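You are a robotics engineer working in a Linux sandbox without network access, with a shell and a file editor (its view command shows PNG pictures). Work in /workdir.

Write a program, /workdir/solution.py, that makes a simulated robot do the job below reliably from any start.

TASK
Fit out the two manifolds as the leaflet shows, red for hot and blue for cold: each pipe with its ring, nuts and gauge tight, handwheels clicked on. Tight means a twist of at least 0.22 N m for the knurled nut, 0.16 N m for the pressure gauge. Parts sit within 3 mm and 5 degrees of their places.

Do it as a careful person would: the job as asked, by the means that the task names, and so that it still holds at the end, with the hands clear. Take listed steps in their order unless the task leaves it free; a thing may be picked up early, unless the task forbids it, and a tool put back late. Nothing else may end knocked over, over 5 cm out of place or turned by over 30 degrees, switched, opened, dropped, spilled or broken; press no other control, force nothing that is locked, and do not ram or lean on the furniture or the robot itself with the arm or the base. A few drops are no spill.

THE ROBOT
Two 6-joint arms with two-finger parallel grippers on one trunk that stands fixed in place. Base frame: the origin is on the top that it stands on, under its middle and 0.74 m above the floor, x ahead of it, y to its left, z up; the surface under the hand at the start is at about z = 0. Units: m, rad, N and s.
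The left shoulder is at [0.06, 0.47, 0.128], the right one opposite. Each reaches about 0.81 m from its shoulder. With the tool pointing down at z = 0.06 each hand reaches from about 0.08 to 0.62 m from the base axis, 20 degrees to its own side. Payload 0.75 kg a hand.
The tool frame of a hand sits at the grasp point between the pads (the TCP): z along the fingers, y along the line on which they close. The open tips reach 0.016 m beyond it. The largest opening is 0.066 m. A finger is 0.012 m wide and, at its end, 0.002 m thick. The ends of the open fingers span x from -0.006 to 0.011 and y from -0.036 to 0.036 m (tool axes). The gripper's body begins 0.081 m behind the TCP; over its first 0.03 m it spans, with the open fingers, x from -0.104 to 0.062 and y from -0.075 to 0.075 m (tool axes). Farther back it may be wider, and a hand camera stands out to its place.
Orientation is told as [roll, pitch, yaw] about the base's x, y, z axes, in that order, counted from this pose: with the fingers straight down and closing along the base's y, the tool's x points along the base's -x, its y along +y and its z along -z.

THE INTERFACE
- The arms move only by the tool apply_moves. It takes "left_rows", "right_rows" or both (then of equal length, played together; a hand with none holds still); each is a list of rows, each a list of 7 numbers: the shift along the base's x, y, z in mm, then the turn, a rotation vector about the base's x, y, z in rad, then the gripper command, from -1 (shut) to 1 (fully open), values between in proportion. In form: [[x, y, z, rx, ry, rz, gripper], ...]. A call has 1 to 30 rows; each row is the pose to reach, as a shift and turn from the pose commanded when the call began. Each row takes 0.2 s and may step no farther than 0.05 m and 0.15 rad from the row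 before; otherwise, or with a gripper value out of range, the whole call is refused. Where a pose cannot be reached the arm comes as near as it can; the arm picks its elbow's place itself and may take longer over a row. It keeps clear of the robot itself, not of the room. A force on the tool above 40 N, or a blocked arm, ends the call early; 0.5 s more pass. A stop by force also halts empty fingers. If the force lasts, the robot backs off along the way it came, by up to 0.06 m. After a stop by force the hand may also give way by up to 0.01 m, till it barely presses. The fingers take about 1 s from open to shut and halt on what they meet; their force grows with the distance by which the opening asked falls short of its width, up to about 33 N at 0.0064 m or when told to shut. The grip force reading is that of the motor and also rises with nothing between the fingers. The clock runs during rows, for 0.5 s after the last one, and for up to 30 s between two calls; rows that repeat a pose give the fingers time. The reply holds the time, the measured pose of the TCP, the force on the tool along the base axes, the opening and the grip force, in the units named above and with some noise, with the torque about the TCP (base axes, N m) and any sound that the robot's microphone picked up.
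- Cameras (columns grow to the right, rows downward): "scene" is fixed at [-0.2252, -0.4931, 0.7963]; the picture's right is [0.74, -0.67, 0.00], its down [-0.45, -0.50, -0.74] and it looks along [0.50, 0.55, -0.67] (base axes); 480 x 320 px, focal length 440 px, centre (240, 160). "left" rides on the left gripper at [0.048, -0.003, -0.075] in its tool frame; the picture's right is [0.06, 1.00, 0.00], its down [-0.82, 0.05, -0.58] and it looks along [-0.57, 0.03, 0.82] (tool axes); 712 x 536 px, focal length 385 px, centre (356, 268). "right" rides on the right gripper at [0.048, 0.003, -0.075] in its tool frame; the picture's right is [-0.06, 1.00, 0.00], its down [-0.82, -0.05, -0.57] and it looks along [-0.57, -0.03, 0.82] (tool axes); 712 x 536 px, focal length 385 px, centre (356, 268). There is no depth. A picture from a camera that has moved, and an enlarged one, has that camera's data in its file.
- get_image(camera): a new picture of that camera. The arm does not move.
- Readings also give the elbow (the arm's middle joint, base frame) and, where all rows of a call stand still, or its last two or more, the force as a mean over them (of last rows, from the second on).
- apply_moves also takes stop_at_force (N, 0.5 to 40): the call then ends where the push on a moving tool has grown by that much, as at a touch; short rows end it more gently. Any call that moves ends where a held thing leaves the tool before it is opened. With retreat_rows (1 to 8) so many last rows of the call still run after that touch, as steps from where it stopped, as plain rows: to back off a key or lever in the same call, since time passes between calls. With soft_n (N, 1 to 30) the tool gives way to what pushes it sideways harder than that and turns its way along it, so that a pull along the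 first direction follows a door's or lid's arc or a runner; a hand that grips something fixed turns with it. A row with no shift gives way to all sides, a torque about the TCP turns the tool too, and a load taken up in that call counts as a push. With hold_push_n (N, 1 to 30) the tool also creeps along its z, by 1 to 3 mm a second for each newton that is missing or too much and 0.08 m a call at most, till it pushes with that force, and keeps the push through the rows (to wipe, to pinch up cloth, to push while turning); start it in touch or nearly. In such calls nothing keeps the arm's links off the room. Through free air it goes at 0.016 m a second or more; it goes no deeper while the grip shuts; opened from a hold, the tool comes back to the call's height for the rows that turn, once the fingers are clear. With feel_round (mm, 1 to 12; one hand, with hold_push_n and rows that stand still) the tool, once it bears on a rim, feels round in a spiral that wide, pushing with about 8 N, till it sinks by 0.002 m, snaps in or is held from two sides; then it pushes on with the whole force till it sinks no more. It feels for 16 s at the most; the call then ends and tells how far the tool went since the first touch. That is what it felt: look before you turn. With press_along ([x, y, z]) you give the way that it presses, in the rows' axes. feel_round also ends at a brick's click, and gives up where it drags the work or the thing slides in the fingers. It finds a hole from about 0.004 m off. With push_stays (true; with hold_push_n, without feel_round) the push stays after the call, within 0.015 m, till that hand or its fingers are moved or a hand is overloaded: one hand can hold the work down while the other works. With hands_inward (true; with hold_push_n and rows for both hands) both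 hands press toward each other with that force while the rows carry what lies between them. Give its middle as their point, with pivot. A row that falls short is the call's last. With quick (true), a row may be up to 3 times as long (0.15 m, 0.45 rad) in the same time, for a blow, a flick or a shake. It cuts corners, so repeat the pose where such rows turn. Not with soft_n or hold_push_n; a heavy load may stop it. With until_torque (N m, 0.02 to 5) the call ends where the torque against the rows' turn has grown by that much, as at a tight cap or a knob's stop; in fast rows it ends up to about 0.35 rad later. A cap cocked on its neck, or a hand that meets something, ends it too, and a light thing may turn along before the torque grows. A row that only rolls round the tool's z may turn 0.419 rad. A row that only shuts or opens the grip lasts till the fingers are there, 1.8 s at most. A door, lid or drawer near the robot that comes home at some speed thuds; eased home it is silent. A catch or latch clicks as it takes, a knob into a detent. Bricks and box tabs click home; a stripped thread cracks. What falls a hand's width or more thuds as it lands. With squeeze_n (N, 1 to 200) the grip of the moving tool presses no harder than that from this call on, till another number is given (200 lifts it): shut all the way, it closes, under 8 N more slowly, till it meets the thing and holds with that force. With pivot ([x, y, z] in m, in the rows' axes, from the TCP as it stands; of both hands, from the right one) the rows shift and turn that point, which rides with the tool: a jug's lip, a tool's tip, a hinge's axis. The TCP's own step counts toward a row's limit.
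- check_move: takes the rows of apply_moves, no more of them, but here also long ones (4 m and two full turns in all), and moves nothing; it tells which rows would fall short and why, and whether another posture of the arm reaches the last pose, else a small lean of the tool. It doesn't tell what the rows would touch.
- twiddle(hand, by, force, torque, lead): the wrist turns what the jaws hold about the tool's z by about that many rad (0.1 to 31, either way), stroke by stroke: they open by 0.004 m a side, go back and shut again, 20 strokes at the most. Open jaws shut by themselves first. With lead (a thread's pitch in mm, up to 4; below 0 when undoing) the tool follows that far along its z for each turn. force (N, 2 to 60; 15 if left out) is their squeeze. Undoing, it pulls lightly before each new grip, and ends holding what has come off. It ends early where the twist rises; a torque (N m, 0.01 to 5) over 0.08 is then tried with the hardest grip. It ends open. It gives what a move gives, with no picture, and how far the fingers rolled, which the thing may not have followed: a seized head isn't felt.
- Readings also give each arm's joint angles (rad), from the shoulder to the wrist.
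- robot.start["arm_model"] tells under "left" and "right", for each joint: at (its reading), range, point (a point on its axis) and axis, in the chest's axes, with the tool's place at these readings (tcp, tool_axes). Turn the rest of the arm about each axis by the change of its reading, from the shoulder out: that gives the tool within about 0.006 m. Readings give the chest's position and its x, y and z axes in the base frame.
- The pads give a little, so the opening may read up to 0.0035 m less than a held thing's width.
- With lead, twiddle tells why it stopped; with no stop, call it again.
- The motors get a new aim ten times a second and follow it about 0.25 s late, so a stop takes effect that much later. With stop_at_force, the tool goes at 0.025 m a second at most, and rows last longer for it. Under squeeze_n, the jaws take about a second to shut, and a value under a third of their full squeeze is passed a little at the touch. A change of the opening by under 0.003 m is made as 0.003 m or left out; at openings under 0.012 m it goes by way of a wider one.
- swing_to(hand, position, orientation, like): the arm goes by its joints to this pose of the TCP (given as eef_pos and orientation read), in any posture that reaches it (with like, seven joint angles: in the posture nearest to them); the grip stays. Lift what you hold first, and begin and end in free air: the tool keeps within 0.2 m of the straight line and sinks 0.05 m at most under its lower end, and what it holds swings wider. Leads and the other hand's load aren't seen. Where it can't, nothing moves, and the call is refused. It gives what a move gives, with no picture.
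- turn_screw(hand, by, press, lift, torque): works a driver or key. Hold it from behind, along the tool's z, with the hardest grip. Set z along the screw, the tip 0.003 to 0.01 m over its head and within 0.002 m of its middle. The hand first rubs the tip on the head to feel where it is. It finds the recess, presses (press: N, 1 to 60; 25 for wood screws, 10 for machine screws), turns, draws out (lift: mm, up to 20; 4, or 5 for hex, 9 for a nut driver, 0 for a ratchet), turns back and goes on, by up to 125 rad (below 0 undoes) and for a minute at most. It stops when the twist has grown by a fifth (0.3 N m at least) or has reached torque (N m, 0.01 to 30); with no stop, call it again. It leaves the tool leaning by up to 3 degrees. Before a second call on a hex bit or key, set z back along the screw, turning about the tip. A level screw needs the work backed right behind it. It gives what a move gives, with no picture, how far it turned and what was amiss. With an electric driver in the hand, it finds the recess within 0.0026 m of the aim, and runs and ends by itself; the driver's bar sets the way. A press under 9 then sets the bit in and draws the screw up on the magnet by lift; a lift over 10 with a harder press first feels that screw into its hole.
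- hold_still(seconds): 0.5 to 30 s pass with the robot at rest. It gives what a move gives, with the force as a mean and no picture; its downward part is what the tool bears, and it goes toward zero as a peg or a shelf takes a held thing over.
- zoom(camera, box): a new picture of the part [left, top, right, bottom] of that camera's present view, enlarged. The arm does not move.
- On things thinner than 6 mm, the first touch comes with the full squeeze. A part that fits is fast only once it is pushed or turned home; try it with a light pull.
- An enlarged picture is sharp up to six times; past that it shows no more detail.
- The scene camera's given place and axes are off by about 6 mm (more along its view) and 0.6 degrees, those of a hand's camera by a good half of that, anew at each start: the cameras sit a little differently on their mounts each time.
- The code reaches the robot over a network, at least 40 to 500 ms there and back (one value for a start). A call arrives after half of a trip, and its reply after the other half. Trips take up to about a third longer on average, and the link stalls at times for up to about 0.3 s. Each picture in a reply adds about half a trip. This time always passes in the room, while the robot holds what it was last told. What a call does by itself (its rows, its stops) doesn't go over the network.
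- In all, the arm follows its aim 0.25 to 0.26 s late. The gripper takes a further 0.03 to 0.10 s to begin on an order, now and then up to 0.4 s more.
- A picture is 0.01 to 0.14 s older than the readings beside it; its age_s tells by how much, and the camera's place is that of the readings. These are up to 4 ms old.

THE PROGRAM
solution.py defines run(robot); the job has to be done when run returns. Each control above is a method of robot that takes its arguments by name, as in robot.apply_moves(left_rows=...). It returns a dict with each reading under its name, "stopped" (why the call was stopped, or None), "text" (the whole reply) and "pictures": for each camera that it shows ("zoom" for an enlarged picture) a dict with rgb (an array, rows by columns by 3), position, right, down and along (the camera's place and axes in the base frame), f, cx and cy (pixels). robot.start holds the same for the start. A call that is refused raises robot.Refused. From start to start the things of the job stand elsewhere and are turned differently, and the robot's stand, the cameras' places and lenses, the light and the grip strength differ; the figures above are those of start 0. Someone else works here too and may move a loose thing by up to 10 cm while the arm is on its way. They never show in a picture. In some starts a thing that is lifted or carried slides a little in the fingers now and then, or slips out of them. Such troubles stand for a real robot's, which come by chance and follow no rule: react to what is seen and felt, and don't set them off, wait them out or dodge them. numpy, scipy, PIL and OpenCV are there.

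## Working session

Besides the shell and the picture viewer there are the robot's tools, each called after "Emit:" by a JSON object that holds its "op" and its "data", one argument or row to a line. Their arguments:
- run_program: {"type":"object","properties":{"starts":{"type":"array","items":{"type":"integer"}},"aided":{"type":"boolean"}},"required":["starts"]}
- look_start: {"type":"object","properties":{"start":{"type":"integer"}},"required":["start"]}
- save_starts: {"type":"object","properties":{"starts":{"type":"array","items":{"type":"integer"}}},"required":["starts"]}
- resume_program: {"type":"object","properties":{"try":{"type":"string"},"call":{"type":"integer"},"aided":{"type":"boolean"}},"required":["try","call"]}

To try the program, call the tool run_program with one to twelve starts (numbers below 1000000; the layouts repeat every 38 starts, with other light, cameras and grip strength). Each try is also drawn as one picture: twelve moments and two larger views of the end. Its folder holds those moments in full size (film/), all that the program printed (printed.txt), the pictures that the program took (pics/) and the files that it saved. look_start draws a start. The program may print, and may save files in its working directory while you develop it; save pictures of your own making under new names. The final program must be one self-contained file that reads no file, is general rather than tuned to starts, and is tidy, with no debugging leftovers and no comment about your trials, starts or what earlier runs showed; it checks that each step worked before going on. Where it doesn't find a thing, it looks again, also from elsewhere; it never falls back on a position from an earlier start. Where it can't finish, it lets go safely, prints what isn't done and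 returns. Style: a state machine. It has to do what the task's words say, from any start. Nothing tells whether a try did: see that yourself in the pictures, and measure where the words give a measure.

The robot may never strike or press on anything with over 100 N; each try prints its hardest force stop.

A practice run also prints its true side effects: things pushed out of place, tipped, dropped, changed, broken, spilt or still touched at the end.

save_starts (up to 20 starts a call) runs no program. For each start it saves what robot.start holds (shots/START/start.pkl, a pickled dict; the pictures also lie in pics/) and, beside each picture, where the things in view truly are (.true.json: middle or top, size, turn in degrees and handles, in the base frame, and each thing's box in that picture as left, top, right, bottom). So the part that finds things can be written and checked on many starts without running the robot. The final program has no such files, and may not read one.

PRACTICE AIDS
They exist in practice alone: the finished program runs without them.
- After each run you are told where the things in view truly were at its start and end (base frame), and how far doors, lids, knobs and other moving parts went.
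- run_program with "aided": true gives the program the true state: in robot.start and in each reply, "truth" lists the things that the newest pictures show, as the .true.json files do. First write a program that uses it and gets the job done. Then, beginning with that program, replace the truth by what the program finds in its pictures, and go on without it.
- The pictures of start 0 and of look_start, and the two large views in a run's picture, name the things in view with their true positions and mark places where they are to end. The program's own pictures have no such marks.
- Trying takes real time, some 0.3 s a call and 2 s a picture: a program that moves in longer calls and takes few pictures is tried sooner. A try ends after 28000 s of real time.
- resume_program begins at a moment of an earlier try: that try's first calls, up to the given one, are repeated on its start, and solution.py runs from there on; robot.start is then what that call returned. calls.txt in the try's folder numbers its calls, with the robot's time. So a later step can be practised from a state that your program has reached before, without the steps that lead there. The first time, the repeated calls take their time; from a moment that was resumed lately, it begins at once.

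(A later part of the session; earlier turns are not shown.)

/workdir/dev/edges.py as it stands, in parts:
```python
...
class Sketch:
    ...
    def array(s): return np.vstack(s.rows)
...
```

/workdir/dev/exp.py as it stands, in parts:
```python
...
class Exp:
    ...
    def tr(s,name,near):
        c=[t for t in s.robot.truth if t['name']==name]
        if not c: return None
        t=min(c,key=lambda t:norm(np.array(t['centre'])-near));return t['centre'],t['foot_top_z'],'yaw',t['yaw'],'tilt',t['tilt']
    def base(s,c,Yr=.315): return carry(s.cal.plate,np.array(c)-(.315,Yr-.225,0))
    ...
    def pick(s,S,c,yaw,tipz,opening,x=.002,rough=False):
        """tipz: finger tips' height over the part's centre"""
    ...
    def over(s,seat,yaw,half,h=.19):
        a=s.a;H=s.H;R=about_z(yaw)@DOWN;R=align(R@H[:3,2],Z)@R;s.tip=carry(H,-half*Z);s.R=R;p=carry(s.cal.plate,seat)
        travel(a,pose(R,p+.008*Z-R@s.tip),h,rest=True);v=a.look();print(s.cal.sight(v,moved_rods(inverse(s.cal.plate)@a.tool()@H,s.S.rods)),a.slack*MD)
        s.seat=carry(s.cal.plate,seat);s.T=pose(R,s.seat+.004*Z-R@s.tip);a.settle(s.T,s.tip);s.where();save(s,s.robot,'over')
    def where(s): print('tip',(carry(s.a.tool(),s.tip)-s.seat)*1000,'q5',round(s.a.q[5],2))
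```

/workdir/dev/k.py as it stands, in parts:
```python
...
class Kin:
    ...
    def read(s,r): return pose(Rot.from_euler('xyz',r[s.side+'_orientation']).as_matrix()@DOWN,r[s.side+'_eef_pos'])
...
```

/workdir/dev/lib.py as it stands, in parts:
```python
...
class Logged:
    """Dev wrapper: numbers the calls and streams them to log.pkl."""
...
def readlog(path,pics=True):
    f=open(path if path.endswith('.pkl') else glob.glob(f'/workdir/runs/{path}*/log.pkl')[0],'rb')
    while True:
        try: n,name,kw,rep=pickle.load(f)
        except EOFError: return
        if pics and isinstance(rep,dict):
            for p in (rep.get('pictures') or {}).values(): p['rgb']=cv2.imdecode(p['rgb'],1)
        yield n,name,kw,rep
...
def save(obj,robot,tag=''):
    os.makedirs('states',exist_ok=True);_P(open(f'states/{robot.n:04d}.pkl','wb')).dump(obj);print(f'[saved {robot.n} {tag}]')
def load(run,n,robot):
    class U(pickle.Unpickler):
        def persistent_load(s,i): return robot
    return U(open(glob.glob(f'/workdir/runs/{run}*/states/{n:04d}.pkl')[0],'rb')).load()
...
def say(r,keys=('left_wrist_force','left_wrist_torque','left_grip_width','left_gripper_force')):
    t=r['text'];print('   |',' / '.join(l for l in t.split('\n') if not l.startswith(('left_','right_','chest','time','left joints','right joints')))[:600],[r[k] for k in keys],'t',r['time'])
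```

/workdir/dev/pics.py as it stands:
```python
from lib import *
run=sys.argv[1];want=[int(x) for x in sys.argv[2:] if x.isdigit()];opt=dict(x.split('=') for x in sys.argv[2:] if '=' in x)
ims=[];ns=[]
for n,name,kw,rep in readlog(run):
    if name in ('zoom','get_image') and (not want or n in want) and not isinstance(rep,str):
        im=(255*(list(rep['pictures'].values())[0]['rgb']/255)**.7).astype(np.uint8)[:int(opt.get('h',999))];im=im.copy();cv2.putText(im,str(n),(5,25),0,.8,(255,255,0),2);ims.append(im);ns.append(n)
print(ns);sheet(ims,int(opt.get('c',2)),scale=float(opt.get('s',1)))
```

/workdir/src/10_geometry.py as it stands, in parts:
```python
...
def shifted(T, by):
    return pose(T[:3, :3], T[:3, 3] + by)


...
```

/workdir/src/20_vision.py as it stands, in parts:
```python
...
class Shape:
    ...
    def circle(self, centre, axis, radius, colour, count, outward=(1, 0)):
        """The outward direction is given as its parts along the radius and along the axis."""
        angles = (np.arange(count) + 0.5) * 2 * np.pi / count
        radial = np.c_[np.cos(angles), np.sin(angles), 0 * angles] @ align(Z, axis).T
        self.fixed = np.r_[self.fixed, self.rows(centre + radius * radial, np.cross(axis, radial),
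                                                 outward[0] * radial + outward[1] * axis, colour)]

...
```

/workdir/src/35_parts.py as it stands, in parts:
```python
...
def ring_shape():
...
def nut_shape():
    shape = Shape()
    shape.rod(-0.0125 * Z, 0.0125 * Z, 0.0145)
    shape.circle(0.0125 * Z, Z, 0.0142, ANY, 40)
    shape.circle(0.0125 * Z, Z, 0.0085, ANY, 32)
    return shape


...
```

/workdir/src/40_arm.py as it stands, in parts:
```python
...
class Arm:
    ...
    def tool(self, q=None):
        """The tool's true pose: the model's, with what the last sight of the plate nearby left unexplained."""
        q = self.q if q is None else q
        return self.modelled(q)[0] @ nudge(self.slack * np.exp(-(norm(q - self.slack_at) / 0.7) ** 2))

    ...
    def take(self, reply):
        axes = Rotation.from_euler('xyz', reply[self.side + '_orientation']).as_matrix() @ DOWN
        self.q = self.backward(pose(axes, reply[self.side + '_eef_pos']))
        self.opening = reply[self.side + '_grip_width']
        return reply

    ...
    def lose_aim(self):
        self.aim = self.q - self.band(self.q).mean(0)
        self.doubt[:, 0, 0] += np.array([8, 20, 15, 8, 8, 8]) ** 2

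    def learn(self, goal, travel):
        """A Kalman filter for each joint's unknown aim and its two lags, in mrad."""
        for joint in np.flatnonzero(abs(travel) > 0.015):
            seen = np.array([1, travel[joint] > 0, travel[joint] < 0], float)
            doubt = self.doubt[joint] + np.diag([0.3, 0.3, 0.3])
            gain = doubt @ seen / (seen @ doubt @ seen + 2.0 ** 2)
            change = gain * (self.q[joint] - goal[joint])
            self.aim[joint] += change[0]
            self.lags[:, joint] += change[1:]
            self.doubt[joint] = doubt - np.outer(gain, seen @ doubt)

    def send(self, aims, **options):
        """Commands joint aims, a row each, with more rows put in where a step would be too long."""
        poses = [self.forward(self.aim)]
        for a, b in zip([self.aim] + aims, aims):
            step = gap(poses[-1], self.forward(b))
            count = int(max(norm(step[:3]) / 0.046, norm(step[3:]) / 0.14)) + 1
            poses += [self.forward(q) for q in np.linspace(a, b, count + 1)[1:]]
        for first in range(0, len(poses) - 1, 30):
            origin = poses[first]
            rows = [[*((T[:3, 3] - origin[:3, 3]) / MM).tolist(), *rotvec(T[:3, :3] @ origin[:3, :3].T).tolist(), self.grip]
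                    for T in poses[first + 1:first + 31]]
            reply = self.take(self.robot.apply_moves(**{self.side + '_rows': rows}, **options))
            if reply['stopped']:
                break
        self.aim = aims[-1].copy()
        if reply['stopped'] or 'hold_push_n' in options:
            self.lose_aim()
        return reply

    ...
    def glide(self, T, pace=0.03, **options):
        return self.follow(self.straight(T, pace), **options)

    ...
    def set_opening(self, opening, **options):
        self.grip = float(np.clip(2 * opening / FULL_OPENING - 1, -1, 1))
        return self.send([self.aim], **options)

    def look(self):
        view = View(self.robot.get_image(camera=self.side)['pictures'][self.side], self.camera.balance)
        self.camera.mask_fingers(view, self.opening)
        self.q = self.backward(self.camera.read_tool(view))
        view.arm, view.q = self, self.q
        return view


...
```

```bash
cd /workdir/dev; cut -c1-220 ../runs/012_start0/printed.txt | head -34; python3 pics.py 012 c=3 s=.7 h=440
```

```text
fit 0.569620253164557 45 [-0.21 -0.85 -0.51  0.01 -0.04  0.  ]
at [ 0.54  0.69  0.07  0.17 -0.18 -0.01]
[saved 63 before grip]
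   | hardest press of base, trunk or arm so far: 31 N / stops so far: 1 [[1.3, -0.8, 12.4], [0.36, 0.1, -0.04], 0.0213, 32.7] t 106.6
   | hardest press of base, trunk or arm so far: 31 N / stops so far: 1 [[2.4, -4.5, -2.6], [0.16, -0.06, -0.04], 0.0213, 33.4] t 108.8
inhand 0.8269230769230769 [ 0.19  1.67  0.82  0.93 -0.44  0.  ] [ 2.84 -0.09 11.61] [ -0.85  -0.78 -57.29]
[saved 67 held]
False [ 0.3  -0.24  0.41  0.06  0.14  0.03]
tip [-2.15 -2.71  4.98] q5 -0.79
[saved 73 over]
   | hardest press of base, trunk or arm so far: 31 N / stops so far: 2 [[-5.4, -2.3, 14.8], [0.36, 0.37, -0.01], 0.0207, 32.9] t 119.6
tip [-1.28 -3.85  1.09] q5 -0.79
   | hardest press of base, trunk or arm so far: 31 N / stops so far: 2 [[-5.0, -2.4, 11.6], [0.21, 0.37, 0.03], 0.0205, 32.8] t 121.0
tip [-3.07 -3.55 -9.12] q5 -0.79
([0.354, 0.117, 0.137], [0.13, 0.143], 'yaw', -166.0, 'tilt', 11)
   | hardest press of base, trunk or arm so far: 31 N / stops so far: 2 [[-8.0, -1.9, 14.5], [0.42, 0.25, -0.05], 0.0205, 32.7] t 123.0
tip [ -5.98  -4.15 -26.17] q5 -0.79
   | hardest press of base, trunk or arm so far: 31 N / stops so far: 2 [[-12.5, -0.8, 17.4], [0.52, 0.31, 0.04], 0.0207, 32.3] t 124.8
tip [ -9.22  -5.79 -46.15] q5 -0.79
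   | hardest press of base, trunk or arm so far: 31 N / stops so far: 2 [[-13.4, 2.7, 19.5], [0.28, 0.66, 0.14], 0.0207, 33.4] t 126.2
tip [-10.41  -6.31 -55.05] q5 -0.8
   | hardest press of base, trunk or arm so far: 31 N / stops so far: 2 [[-18.6, 0.9, 22.3], [0.55, 0.47, 0.16], 0.0207, 32.9] t 127.5
tip [-10.71  -5.76 -59.95] q5 -0.8
([0.344, 0.115, 0.087], [0.081, 0.092], 'yaw', -165.0, 'tilt', 3)
   | hardest press of base, trunk or arm so far: 31 N / stops so far: 2 [[5.2, -5.1, 1.5], [0.16, 0.28, 0.0], 0.0336, 0.0] t 129.9
([0.314, 0.121, 0.017], [0.012, 0.021], 'yaw', -34.0, 'tilt', 180) ([0.361, 0.12, 0.1], [0.06, 0.14], 'yaw', -90.0, 'tilt', 0)
fit 1.0 64 [-1.1  -1.12  3.56 -0.17 -0.06  0.  ]
at [ 1.84  1.46  6.65 -0.2  -0.55 -0.1 ]
[saved 89 before grip]
   | hardest press of base, trunk or arm so far: 31 N / stops so far: 2 [[-0.1, 3.5, 4.0], [0.18, 0.18, -0.02], 0.0314, 33.1] t 144.6
   | hardest press of base, trunk or arm so far: 31 N / stops so far: 2 [[1.5, -5.8, -1.6], [-0.03, 0.12, 0.0], 0.0314, 33.5] t 147.0
inhand 0.9848484848484849 [ 1.28  0.9   0.67  0.41 -0.04  0.  ] [-1.55  0.13  3.19] [ -0.76   0.06 -57.29]
[saved 93 held]
True [-0.05 -0.13 -0.63  0.05 -0.07 -0.04]
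[61, 66, 67, 69, 76, 81, 84, 87, 92, 93, 95, 103, 109]
```

View /workdir/v/a.png

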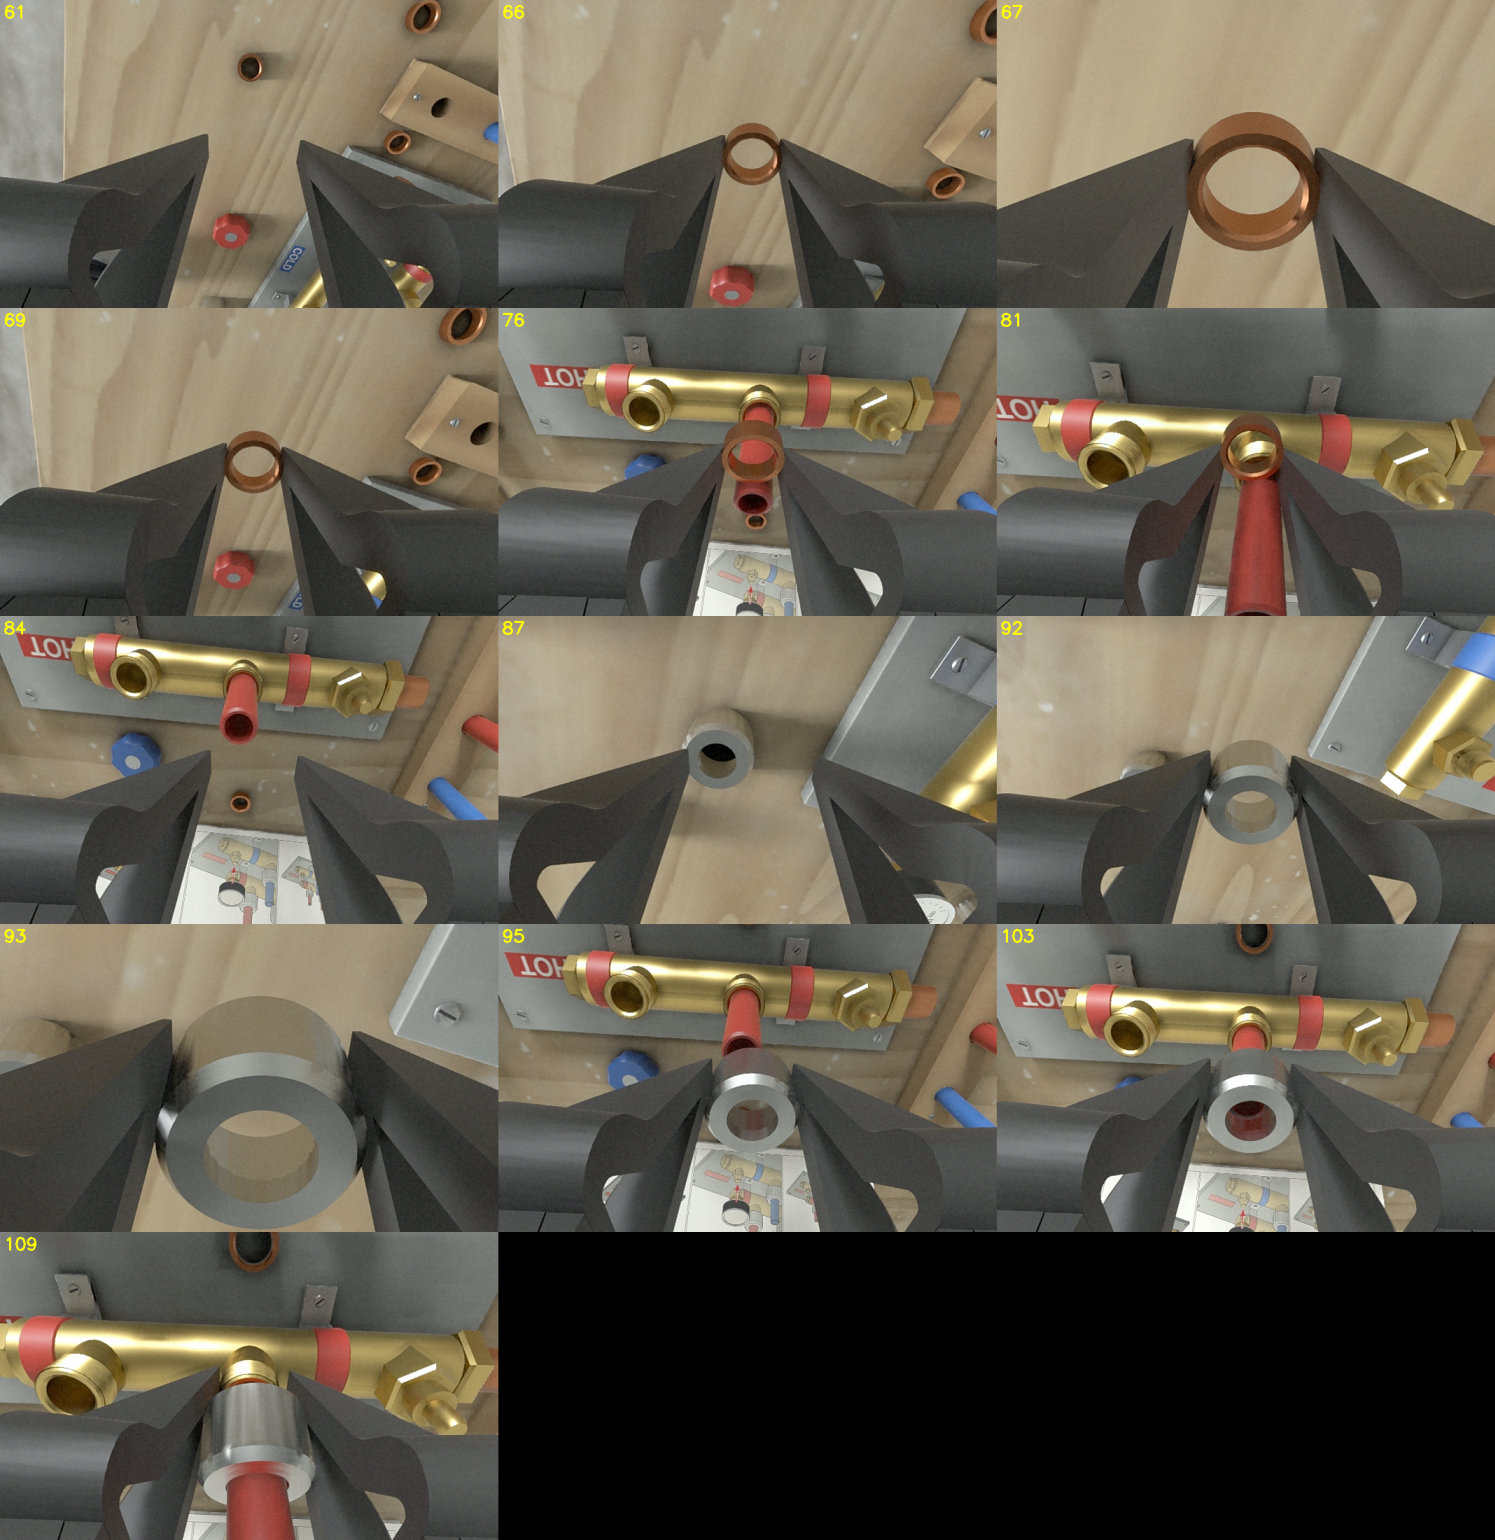

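```bash
cd /workdir/dev; cat > calls.py <<'EOF'
from lib import *
run=sys.argv[1];lo,hi=(int(sys.argv[2]),int(sys.argv[3])) if len(sys.argv)>3 else (0,9999);only='stops' in sys.argv
for n,name,kw,r in readlog(run,False):
    if not lo<=n<=hi or name=='start': continue
    if isinstance(r,str): print(n,name,'REFUSED',r[:200]);continue
    side='right' if 'right_rows' in kw or kw.get('hand')=='right' or kw.get('camera')=='right' else 'left'
    if name in('get_image','zoom'):
        if not only: print(n,name)
        continue
    t=' / '.join(l for l in r['text'].split('\n') if not l.startswith(('left_','right_','chest','time','left joints','right joints','hardest','stops so')))
    if only and not t: continue
    rows=kw.get(side+'_rows');o={k:v for k,v in kw.items() if 'rows' not in k}
    print(n,name[:5],side[0],len(rows) if rows else '',np.round(rows[-1],1) if rows else '',o or '',np.array(r[side+'_eef_pos'])*1000,'F',r[side+'_wrist_force'],'w',r[side+'_grip_width'],'t',r['time'],t[:400])
EOF
python3 calls.py 012 59 75; python3 calls.py 012 85 100; python3 -c "
from lib import *
for n,name,kw,r in readlog('012',False):
    if n==68: print(r.keys(),r['stopped'])"
```

```text
59 apply l 3 [-0.8  0.8 36.4 -0.  -0.  -0.  -0.1]  [358.1 123.  176.1] F [-0.1, 0.5, -8.0] w 0.0296 t 96.4 
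60 apply l 22 [-264.6  156.1 -139.2   -0.    -0.    -1.3    0.1]  [ 96.  276.3 177.8] F [-4.0, 2.1, -7.9] w 0.0355 t 100.0 the left upper arm leant on something, up to 37 N / stopped in row 15 (left hand): the arm was blocked (upper arm on something outside); the commanded pose is now the measured one
61 get_image
62 apply l 11 [  -0.9    6.5 -149.7   -0.    -0.    -0.     0.1]  [ 96.2 279.7  34.9] F [-1.0, -1.3, 7.5] w 0.0355 t 103.5 the left upper arm leant on something, up to 6 N
63 apply l 5 [  0.1   1.6 -14.8   0.   -0.    0.    0.1]  [ 96.3 281.7  19.9] F [0.0, -1.6, 7.6] w 0.0355 t 105.3 
64 apply l 1 [ 0.  0.  0.  0.  0.  0. -1.]  [ 96.3 281.9  19.4] F [1.3, -0.8, 12.4] w 0.0213 t 106.6 
65 apply l 7 [-2.7 -1.8 84.8 -0.   0.  -0.  -1. ]  [ 94.  283.3  98.7] F [2.4, -4.5, -2.6] w 0.0213 t 108.8 
66 get_image
67 zoom
68 apply l 21 [ 269.5 -159.3   69.6    0.     0.     1.3   -1. ]  [ 94.7 282.5 129. ] F [0.2, -3.0, 5.8] w 0.0213 t 111.1 the left upper arm leant on something, up to 33 N / stopped in row 4 (left hand): the arm was blocked (upper arm on something outside); the commanded pose is now the measured one
69 get_image
70 apply l 12 [ 268.7 -161.4   35.5    0.     0.     1.3   -1. ]  [354.1 123.2 158.9] F [-20.1, 19.9, -3.8] w 0.0213 t 114.8 the left upper arm leant on something, up to 10 N
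71 apply l 2 [ 6.7 -4.5  4.9 -0.  -0.   0.  -1. ]  [357.5 118.1 163.2] F [-22.3, 19.2, -0.9] w 0.0213 t 115.9 
72 apply l 2 [-4.4  4.4 12.8 -0.  -0.  -0.  -1. ]  [358.3 118.2 164.8] F [5.4, -11.4, 5.6] w 0.0213 t 117.1 
73 apply l 2 [  3.9   1.3 -18.9   0.    0.   -0.   -1. ]  [359.4 118.4 164.7] F [-10.6, 5.1, 7.9] w 0.0213 t 118.3 
74 apply l 3 [ 0.6  0.5 -6.9  0.  -0.   0.  -1. ]  [360.2 117.3 160.8] F [-5.4, -2.3, 14.8] w 0.0207 t 119.6 
75 apply l 3 [-1.   0.8 -8.7  0.   0.   0.  -1. ]  [358.5 117.6 150.6] F [-5.0, -2.4, 11.6] w 0.0205 t 121.0 
85 apply l 3 [ 0.1 -0.2 36.5 -0.  -0.  -0.   0. ]  [372.6 127.7 200. ] F [-0.7, -1.3, -7.7] w 0.0336 t 134.1 
86 apply l 23 [-193.9 -175.  -149.8    0.    -0.    -1.3    0.5]  [177.9 -45.1  60.7] F [2.2, -11.9, 2.0] w 0.0498 t 139.6 
87 get_image
88 apply l 3 [ -9.6  -0.8 -30.6   0.    0.   -0.    0.5]  [171.6 -45.6  47.1] F [-3.7, 17.8, 4.8] w 0.0496 t 141.5 
89 apply l 5 [ -2.3  -5.6 -12.2  -0.   -0.   -0.    0.5]  [165.4 -49.9  25.3] F [-2.5, 11.1, 2.5] w 0.0498 t 143.2 
90 apply l 1 [ 0.  0.  0.  0.  0.  0. -1.]  [165.2 -49.7  23.8] F [-0.1, 3.5, 4.0] w 0.0314 t 144.6 
91 apply l 8 [-0.6  0.6 97.3 -0.1 -0.  -0.  -1. ]  [166.3 -50.1 109.7] F [1.5, -5.8, -1.6] w 0.0314 t 147.0 
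92 get_image
93 zoom
94 apply l 25 [204.7 177.4  42.5   0.1   0.1   1.3  -1. ]  [369.7 124.6 160.6] F [3.7, -5.3, 4.3] w 0.0314 t 153.7 
95 get_image
96 apply l 2 [-12.6  -3.9   5.7  -0.   -0.   -0.   -1. ]  [361.8 121.8 161. ] F [15.7, -14.4, 5.2] w 0.0314 t 155.3 
97 apply l 2 [-3.7  1.5  0.5  0.   0.  -0.  -1. ]  [356.4 122.3 160.8] F [6.9, -8.8, -0.5] w 0.0314 t 156.5 
98 apply l 2 [11.9 -4.2 11.8 -0.  -0.   0.  -1. ]  [364.3 118.6 168.8] F [-4.4, 4.1, -8.3] w 0.0314 t 157.7 
99 apply l 2 [-12.4   4.  -11.9   0.    0.   -0.   -1. ]  [355.7 121.2 160.5] F [11.8, -12.2, 1.9] w 0.0314 t 158.8 
100 apply l 3 [  8.6   0.5 -33.1   0.    0.    0.   -1. ]  [361.1 122.2 141.3] F [1.7, -2.5, 6.4] w 0.0314 t 160.2 
dict_keys(['stopped', 'text', 'time', 'left_eef_pos', 'left_orientation', 'left_wrist_force', 'left_wrist_torque', 'left_grip_width', 'left_gripper_force', 'left_joint angles', 'left_elbow', 'right_eef_pos', 'right_orientation', 'right_wrist_force', 'right_wrist_torque', 'right_grip_width', 'right_gripper_force', 'right_joint angles', 'right_elbow', "left joints allow a turn about the tool's z of", 'the left upper arm leant on something, up to 33 N', 'chest position', 'chest axes', 'hardest press of base, trunk or arm so far', 'stops so far', 'stopped in row 4 (left hand)', 'truth', 'pictures']) stopped in row 4 (left hand): the arm was blocked (upper arm on something outside); the commanded pose is now the measured one
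```

```bash
cd /workdir
python3 -c "
import pickle,cv2,numpy as np
ims=[pickle.load(open(f'shots/{i}/start.pkl','rb'))['pictures']['scene'] for i in (2,24,17,12)]
for p in ims: print(p['position'],p['along'])
ims=[cv2.resize((255*(i['rgb']/255)**.6).astype(np.uint8),None,fx=1.5,fy=1.5,interpolation=cv2.INTER_CUBIC) for i in ims]
cv2.imwrite('v/a.png',np.vstack([np.hstack(ims[i:i+2]) for i in (0,2)])[...,::-1])
for i in range(38):
    s=pickle.load(open(f'shots/{i}/start.pkl','rb'));print(i,np.round(s['left_eef_pos'],2),np.round(s['left_joint angles'][:2],2),np.round(s['right_eef_pos'],2),np.round(s['right_joint angles'][:2],2),end=' | ' if i%2==0 else '\n')
"
```

```text
[-0.2018 -0.6507  1.2374] [ 0.3734  0.4993 -0.7818]
[ 0.0578 -0.0456  1.1434] [ 0.2113 -0.0048 -0.9774]
[-0.1421  0.3896  0.9443] [ 0.4222 -0.3263 -0.8457]
[-0.2203 -0.9588  0.9553] [ 0.3648  0.7307 -0.5771]
0 [0.33 0.4  0.25] [ 0.26 -0.27] [ 0.3  -0.47  0.33] [-0.   -0.34] | 1 [0.31 0.44 0.35] [ 0.14 -0.28] [ 0.3  -0.47  0.33] [-0.   -0.34]
2 [0.29 0.35 0.33] [ 0.47 -0.28] [ 0.3  -0.47  0.33] [-0.   -0.34] | 3 [0.37 0.46 0.31] [ 0.04 -0.12] [ 0.3  -0.47  0.33] [ 0.   -0.34]
4 [0.28 0.31 0.34] [ 0.62 -0.22] [ 0.3  -0.47  0.33] [ 0.   -0.34] | 5 [0.33 0.47 0.28] [-0.01 -0.26] [ 0.3  -0.47  0.33] [ 0.   -0.34]
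6 [0.34 0.42 0.31] [ 0.19 -0.21] [ 0.3  -0.47  0.33] [ 0.   -0.34] | 7 [0.27 0.32 0.35] [ 0.62 -0.23] [ 0.3  -0.47  0.33] [ 0.   -0.34]
8 [0.33 0.4  0.32] [ 0.27 -0.22] [ 0.3  -0.47  0.33] [ 0.   -0.34] | 9 [0.34 0.25 0.27] [0.67 0.  ] [ 0.29 -0.01  0.25] [1.1 0.8]
10 [0.31 0.38 0.25] [ 0.37 -0.31] [ 0.3  -0.47  0.33] [ 0.   -0.34] | 11 [0.33 0.43 0.31] [ 0.15 -0.26] [ 0.3  -0.47  0.33] [ 0.   -0.34]
12 [0.35 0.48 0.3 ] [-0.03 -0.2 ] [ 0.3  -0.47  0.33] [ 0.   -0.34] | 13 [0.42 0.36 0.25] [0.29 0.05] [ 0.3  -0.47  0.33] [ 0.   -0.34]
14 [0.27 0.32 0.34] [ 0.62 -0.26] [ 0.3  -0.47  0.33] [-0.   -0.34] | 15 [0.29 0.3  0.3 ] [ 0.64 -0.2 ] [ 0.3  -0.47  0.33] [ 0.   -0.34]
16 [0.34 0.47 0.29] [-0.   -0.22] [ 0.3  -0.47  0.33] [ 0.   -0.34] | 17 [0.31 0.41 0.31] [ 0.25 -0.31] [ 0.3  -0.47  0.33] [ 0.   -0.34]
18 [0.26 0.4  0.31] [ 0.31 -0.44] [ 0.3  -0.47  0.33] [ 0.   -0.34] | 19 [0.39 0.33 0.28] [0.39 0.  ] [ 0.3  -0.47  0.33] [ 0.   -0.34]
20 [0.35 0.46 0.32] [ 0.02 -0.18] [ 0.3  -0.47  0.33] [ 0.   -0.34] | 21 [0.29 0.43 0.35] [ 0.17 -0.32] [ 0.3  -0.47  0.33] [ 0.   -0.34]
22 [0.35 0.34 0.31] [ 0.41 -0.09] [ 0.3  -0.47  0.33] [ 0.   -0.34] | 23 [0.34 0.47 0.33] [-0.01 -0.21] [ 0.3  -0.47  0.33] [ 0.   -0.34]
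24 [0.27 0.32 0.37] [ 0.62 -0.24] [ 0.3  -0.47  0.33] [ 0.   -0.34] | 25 [0.28 0.31 0.32] [ 0.62 -0.23] [ 0.3  -0.47  0.33] [ 0.   -0.34]
26 [0.36 0.36 0.25] [ 0.35 -0.11] [ 0.3  -0.47  0.33] [ 0.   -0.34] | 27 [0.32 0.34 0.3 ] [ 0.46 -0.19] [ 0.3  -0.47  0.33] [ 0.   -0.34]
28 [0.36 0.37 0.28] [ 0.32 -0.13] [ 0.3  -0.47  0.33] [ 0.   -0.34] | 29 [0.28 0.42 0.29] [ 0.22 -0.42] [ 0.3  -0.47  0.33] [-0.   -0.34]
30 [0.26 0.33 0.36] [ 0.62 -0.28] [ 0.3  -0.47  0.33] [ 0.   -0.34] | 31 [0.35 0.47 0.29] [-0.01 -0.21] [ 0.3  -0.47  0.33] [ 0.   -0.34]
32 [0.26 0.38 0.33] [ 0.42 -0.41] [ 0.3  -0.47  0.33] [ 0.   -0.34] | 33 [0.32 0.41 0.32] [ 0.23 -0.26] [ 0.3  -0.47  0.33] [ 0.   -0.34]
34 [0.28 0.39 0.34] [ 0.33 -0.34] [ 0.3  -0.47  0.33] [ 0.   -0.34] | 35 [0.27 0.32 0.35] [ 0.62 -0.24] [ 0.3  -0.47  0.33] [ 0.   -0.34]
36 [0.34 0.25 0.25] [0.68 0.  ] [ 0.29 -0.04  0.25] [1.09 0.56] | 37 [0.34 0.34 0.3 ] [ 0.44 -0.13] [ 0.3  -0.47  0.33] [ 0.   -0.34]
```

View /workdir/v/a.png

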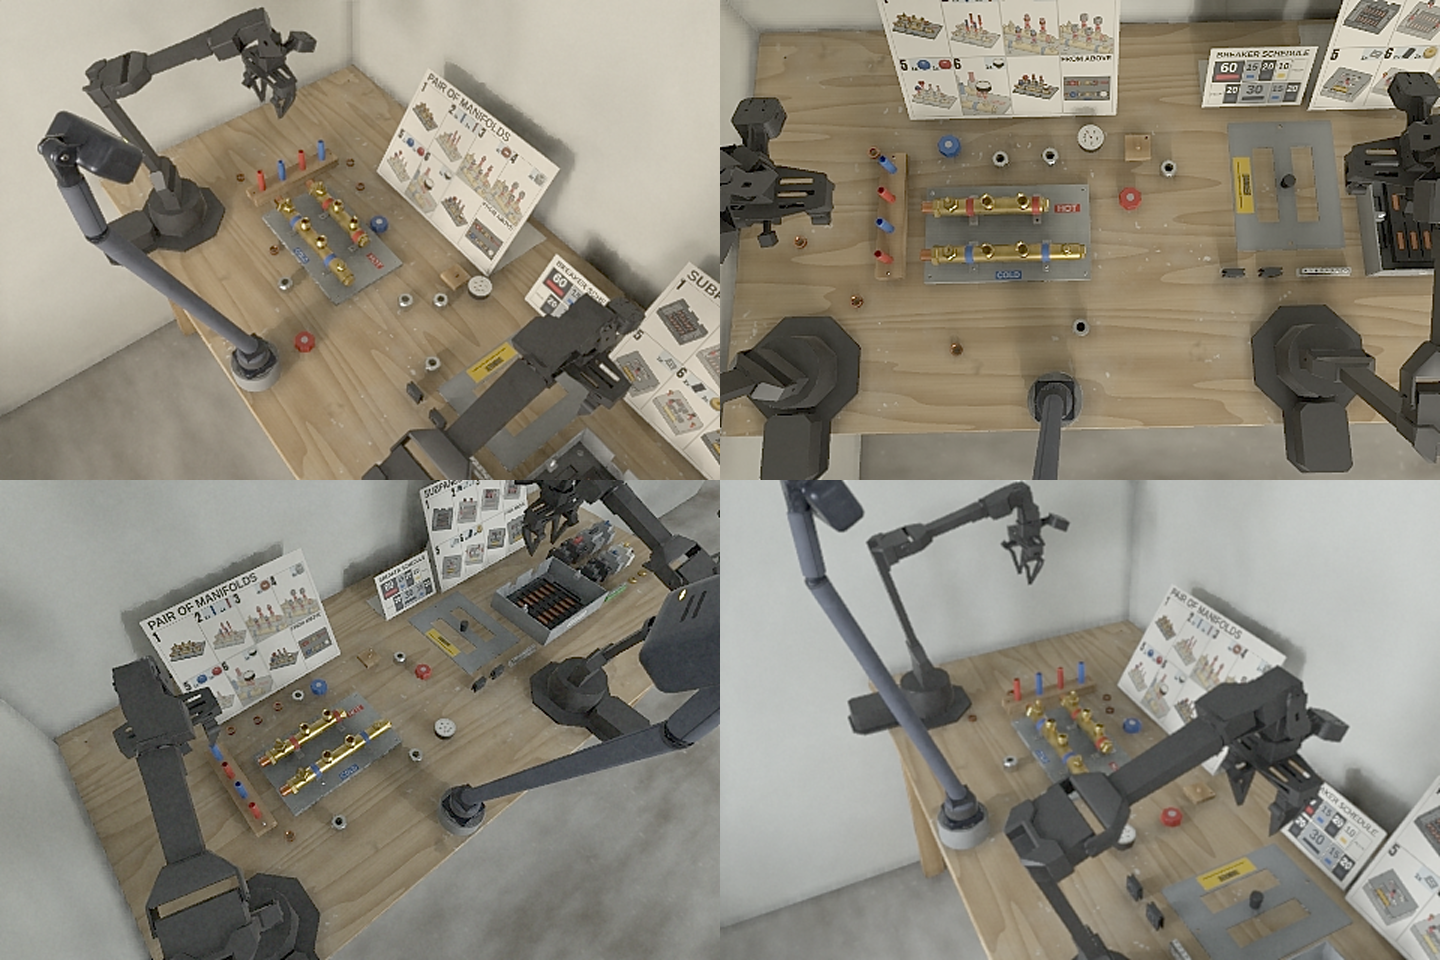

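```bash
cd /workdir/dev; cat > layouts.py <<'EOF'
import json,glob,numpy as np
KIND={'pipe stub':'pipe','copper ring':'ring','knurled nut':'nut','valve handwheel':'wheel','pressure gauge':'gauge'}
def things(i):
    out={}
    for f in glob.glob(f'/workdir/shots/{i}/pics/*.true.json'):
        for t in json.load(open(f)): out[(t['name'],tuple(t['centre']))]=t
    return list(out.values())
if __name__=='__main__':
    import cv2
    im=np.full((1000,1500,3),255,np.uint8);S=1100
    def px(x,y): return int(900-y*S),int(900-x*S)
    rows=[]
    for i in range(38):
        T=things(i);Yr=[t['centre'][1] for t in T if t['name']=='pipe stub'];Yr=Yr[0] if Yr else None
        for t in T:
            k=KIND.get(t['name'])
            if k and k!='pipe' and Yr:
                x,y,z=t['centre'];rows.append((i,k,x,y,y-Yr,np.hypot(x-.06,y-.47),np.hypot(x-.06,y+.47),np.hypot(x,y)))
                cv2.circle(im,px(x,y-Yr+.315),int(t['size'][0]/2*S),dict(ring=(0,100,200),nut=(90,90,90),wheel=(0,0,255),gauge=(0,160,0))[k],1)
    cv2.rectangle(im,px(.22,-.07),px(.41,.25),(0,0,0));cv2.rectangle(im,px(.23,.29),px(.48,.34),(0,0,0));cv2.rectangle(im,px(.46,-.195),px(.51,-.145),(0,0,0))
    for d in (0,.05,.1,.15): cv2.circle(im,px(.06,.47-d),110,(200,200,0));cv2.circle(im,px(0,-d),44,(200,200,0))
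    cv2.imwrite('/workdir/v/a.png',im[120:,200:])
    f=lambda r:f'{r[0]}{r[1]}({r[2]},{r[3]})'
    print('near left',[(f(r),round(r[5],2)) for r in sorted(rows,key=lambda r:r[5])[:22]])
    print('near post',[(f(r),round(r[7],2)) for r in sorted(rows,key=lambda r:r[7])[:8]])
    print('far both',[(f(r),round(r[5],2),round(r[6],2)) for r in sorted(rows,key=lambda r:-min(r[5],r[6]))[:16]])
    print('near right',[(f(r),round(r[6],2)) for r in sorted(rows,key=lambda r:r[6])[:5]])
    print(len(rows),'left-far',sum(r[5]>.56 for r in rows))
EOF
python3 layouts.py | sed "s/np.float64//g"
```

```text
Traceback (most recent call last):
  File "/workdir/dev/layouts.py", line 14, in <module>
    T=things(i);Yr=[t['centre'][1] for t in T if t['name']=='pipe stub'];Yr=Yr[0] if Yr else None
  File "/workdir/dev/layouts.py", line 6, in things
    for t in json.load(open(f)): out[(t['name'],tuple(t['centre']))]=t
                                      ~^^^^^^^^
TypeError: string indices must be integers, not 'str'
```

View /workdir/v/a.png

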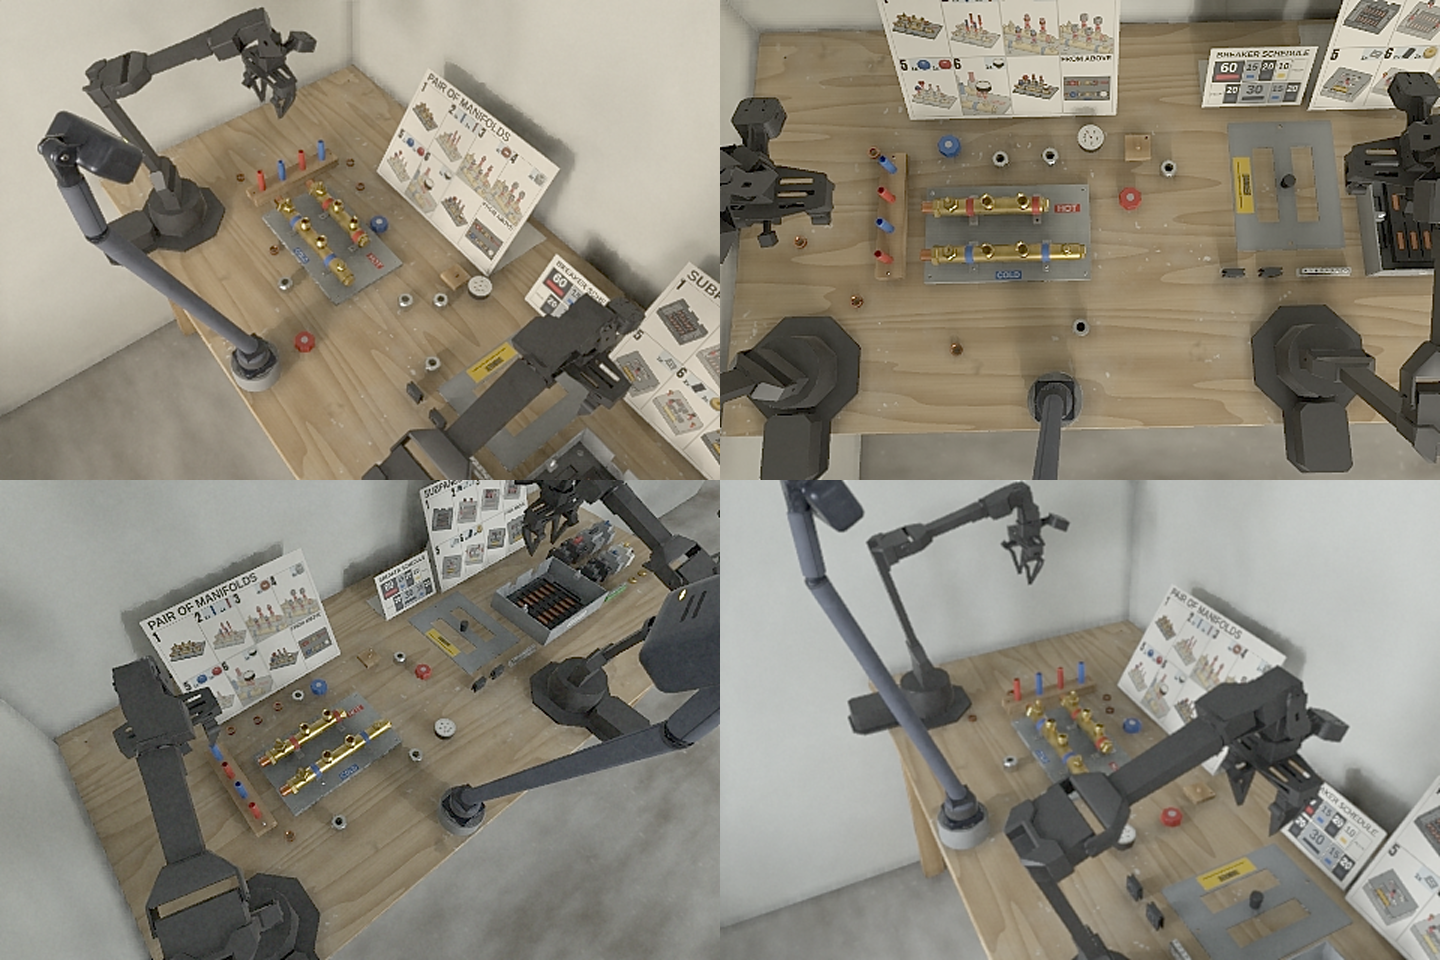

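```bash
cd /workdir/dev; sed -i "s/for t in json.load(open(f)): out/for t in json.load(open(f))['things']: out/" layouts.py; python3 layouts.py | sed "s/np.float64//g"
```

```text
near left [('34ring(0.184,0.469)', (0.12)), ('29ring(0.188,0.475)', (0.13)), ('11ring(0.136,0.366)', (0.13)), ('32ring(0.14,0.362)', (0.13)), ('23ring(0.185,0.533)', (0.14)), ('25ring(0.191,0.419)', (0.14)), ('13ring(0.191,0.41)', (0.14)), ('18ring(0.084,0.319)', (0.15)), ('24ring(0.189,0.379)', (0.16)), ('19ring(0.124,0.323)', (0.16)), ('4ring(0.229,0.458)', (0.17)), ('27ring(0.138,0.319)', (0.17)), ('23ring(0.191,0.58)', (0.17)), ('35ring(0.101,0.302)', (0.17)), ('28ring(0.232,0.448)', (0.17)), ('3ring(0.234,0.425)', (0.18)), ('33ring(0.16,0.319)', (0.18)), ('31ring(0.19,0.34)', (0.18)), ('0ring(0.214,0.367)', (0.19)), ('11ring(0.149,0.307)', (0.19)), ('14ring(0.125,0.294)', (0.19)), ('2ring(0.247,0.501)', (0.19))]
near post [('33nut(0.068,0.055)', (0.09)), ('20nut(0.08,0.048)', (0.09)), ('5nut(0.095,-0.035)', (0.1)), ('36nut(0.051,-0.093)', (0.11)), ('18nut(0.099,-0.047)', (0.11)), ('2wheel(0.113,-0.008)', (0.11)), ('16nut(0.113,0.034)', (0.12)), ('5wheel(0.065,0.102)', (0.12))]
far both [('25wheel(0.584,0.024)', (0.69), (0.72)), ('23wheel(0.597,-0.043)', (0.74), (0.69)), ('27nut(0.577,-0.072)', (0.75), (0.65)), ('5nut(0.577,-0.082)', (0.76), (0.65)), ('19nut(0.496,-0.001)', (0.64), (0.64)), ('8wheel(0.506,0.025)', (0.63), (0.67)), ('26ring(0.48,0.003)', (0.63), (0.63)), ('31gauge(0.496,0.019)', (0.63), (0.66)), ('1gauge(0.504,-0.028)', (0.67), (0.63)), ('14wheel(0.589,-0.144)', (0.81), (0.62)), ('11gauge(0.469,0.003)', (0.62), (0.63)), ('14wheel(0.488,0.023)', (0.62), (0.65)), ('20wheel(0.585,-0.144)', (0.81), (0.62)), ('24nut(0.467,0.005)', (0.62), (0.63)), ('33nut(0.487,0.028)', (0.61),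 (0.66)), ('3ring(0.486,0.03)', (0.61), (0.66))]
near right [('3wheel(0.161,-0.272)', (0.22)), ('37wheel(0.16,-0.248)', (0.24)), ('6nut(0.154,-0.236)', (0.25)), ('22nut(0.069,-0.21)', (0.26)), ('3nut(0.235,-0.276)', (0.26))]
396 left-far 187
```

View /workdir/v/a.png

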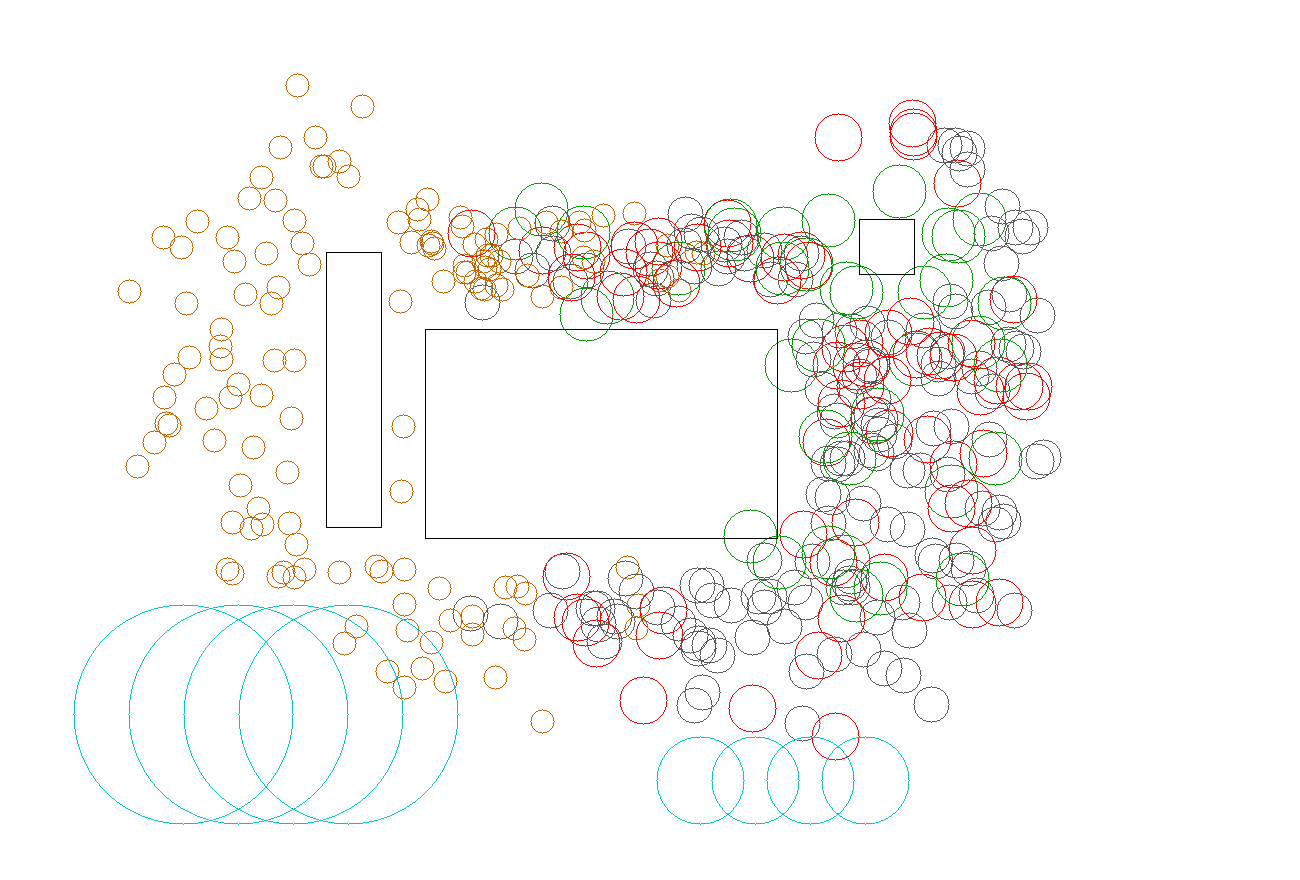

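```bash
cd /workdir
python3 - <<'EOF'
import re
p='src/40_arm.py';s=open(p).read()
s=s.replace("""            doubt = self.doubt[joint] + np.diag([0.3, 0.3, 0.3])
            gain = doubt @ seen / (seen @ doubt @ seen + 2.0 ** 2)
            change = gain * (self.q[joint] - goal[joint])
""","""            surprise = self.q[joint] - goal[joint]
            doubt = self.doubt[joint] + np.diag([0.2 + max((surprise * 1000) ** 2 - 6.0 ** 2, 0), 0.2, 0.2])
            gain = doubt @ seen / (seen @ doubt @ seen + 2.0 ** 2)
            change = gain * surprise
""")
s=s.replace("""        if reply['stopped'] or 'hold_push_n' in options:
            self.lose_aim()
""","""        if 'commanded pose is now the measured one' in reply['text']:
            self.aim = self.q.copy()
        elif reply['stopped'] or 'hold_push_n' in options:
            self.lose_aim()
""")
open(p,'w').write(s)
p='dev/lib.py';s=open(p).read()
s=s.replace("'right joints'))","'right joints','hardest','stops so'))")
open(p,'w').write(s)
EOF
cat > solution.py <<'EOF'
import sys;sys.path.insert(0,'/workdir/dev')
from exp import *
def run(robot):
    robot=Logged(robot,58);arms,cal,_=load('011_start0',58,robot);e=Exp(robot,arms,cal);a=e.a;near=(.361,.12,.1)
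    a.glide(shifted(a.tool(),.03*Z))
    e.pick(ring_shape(),e.base((.214,.367,.0045)),-.6,-.003,.036)
    e.over((.046,.03,.14),0,.0045)
    for dz in (-.003,-.01,-.03,-.05,-.058,-.064):
        say(a.glide(shifted(e.T,(dz-.004)*Z),.008));e.where()
        if dz in (-.01,-.064): a.look();print(e.tr('copper ring',near))
    say(a.set_opening(.034));a.glide(shifted(a.tool(),.075*Z),rest=True);a.look();print(e.tr('copper ring',near),e.tr('pipe stub',near))
    a.glide(shifted(a.tool(),.03*Z));save(e,robot,'ring on')
    e.pick(nut_shape(),e.base((.167,-.053,.0125)),-1.3,-.008,.05,0)
    e.over((.046,.03,.14),0,.0125,.2)
    for dz in (-.012,-.02,-.03,-.05,-.06,-.065):
        say(a.glide(shifted(e.T,(dz-.004)*Z),.008));e.where()
        if dz in (-.02,-.065): a.look();print(e.tr('knurled nut',near))
    save(e,robot,'nut down')
    say(a.take(robot.twiddle(hand='left',by=6.,lead=1.5,torque=.3,force=20)));e.where();a.look();print(e.tr('knurled nut',near))
    save(e,robot,'twiddled')
EOF
```

```text
(no output)
```

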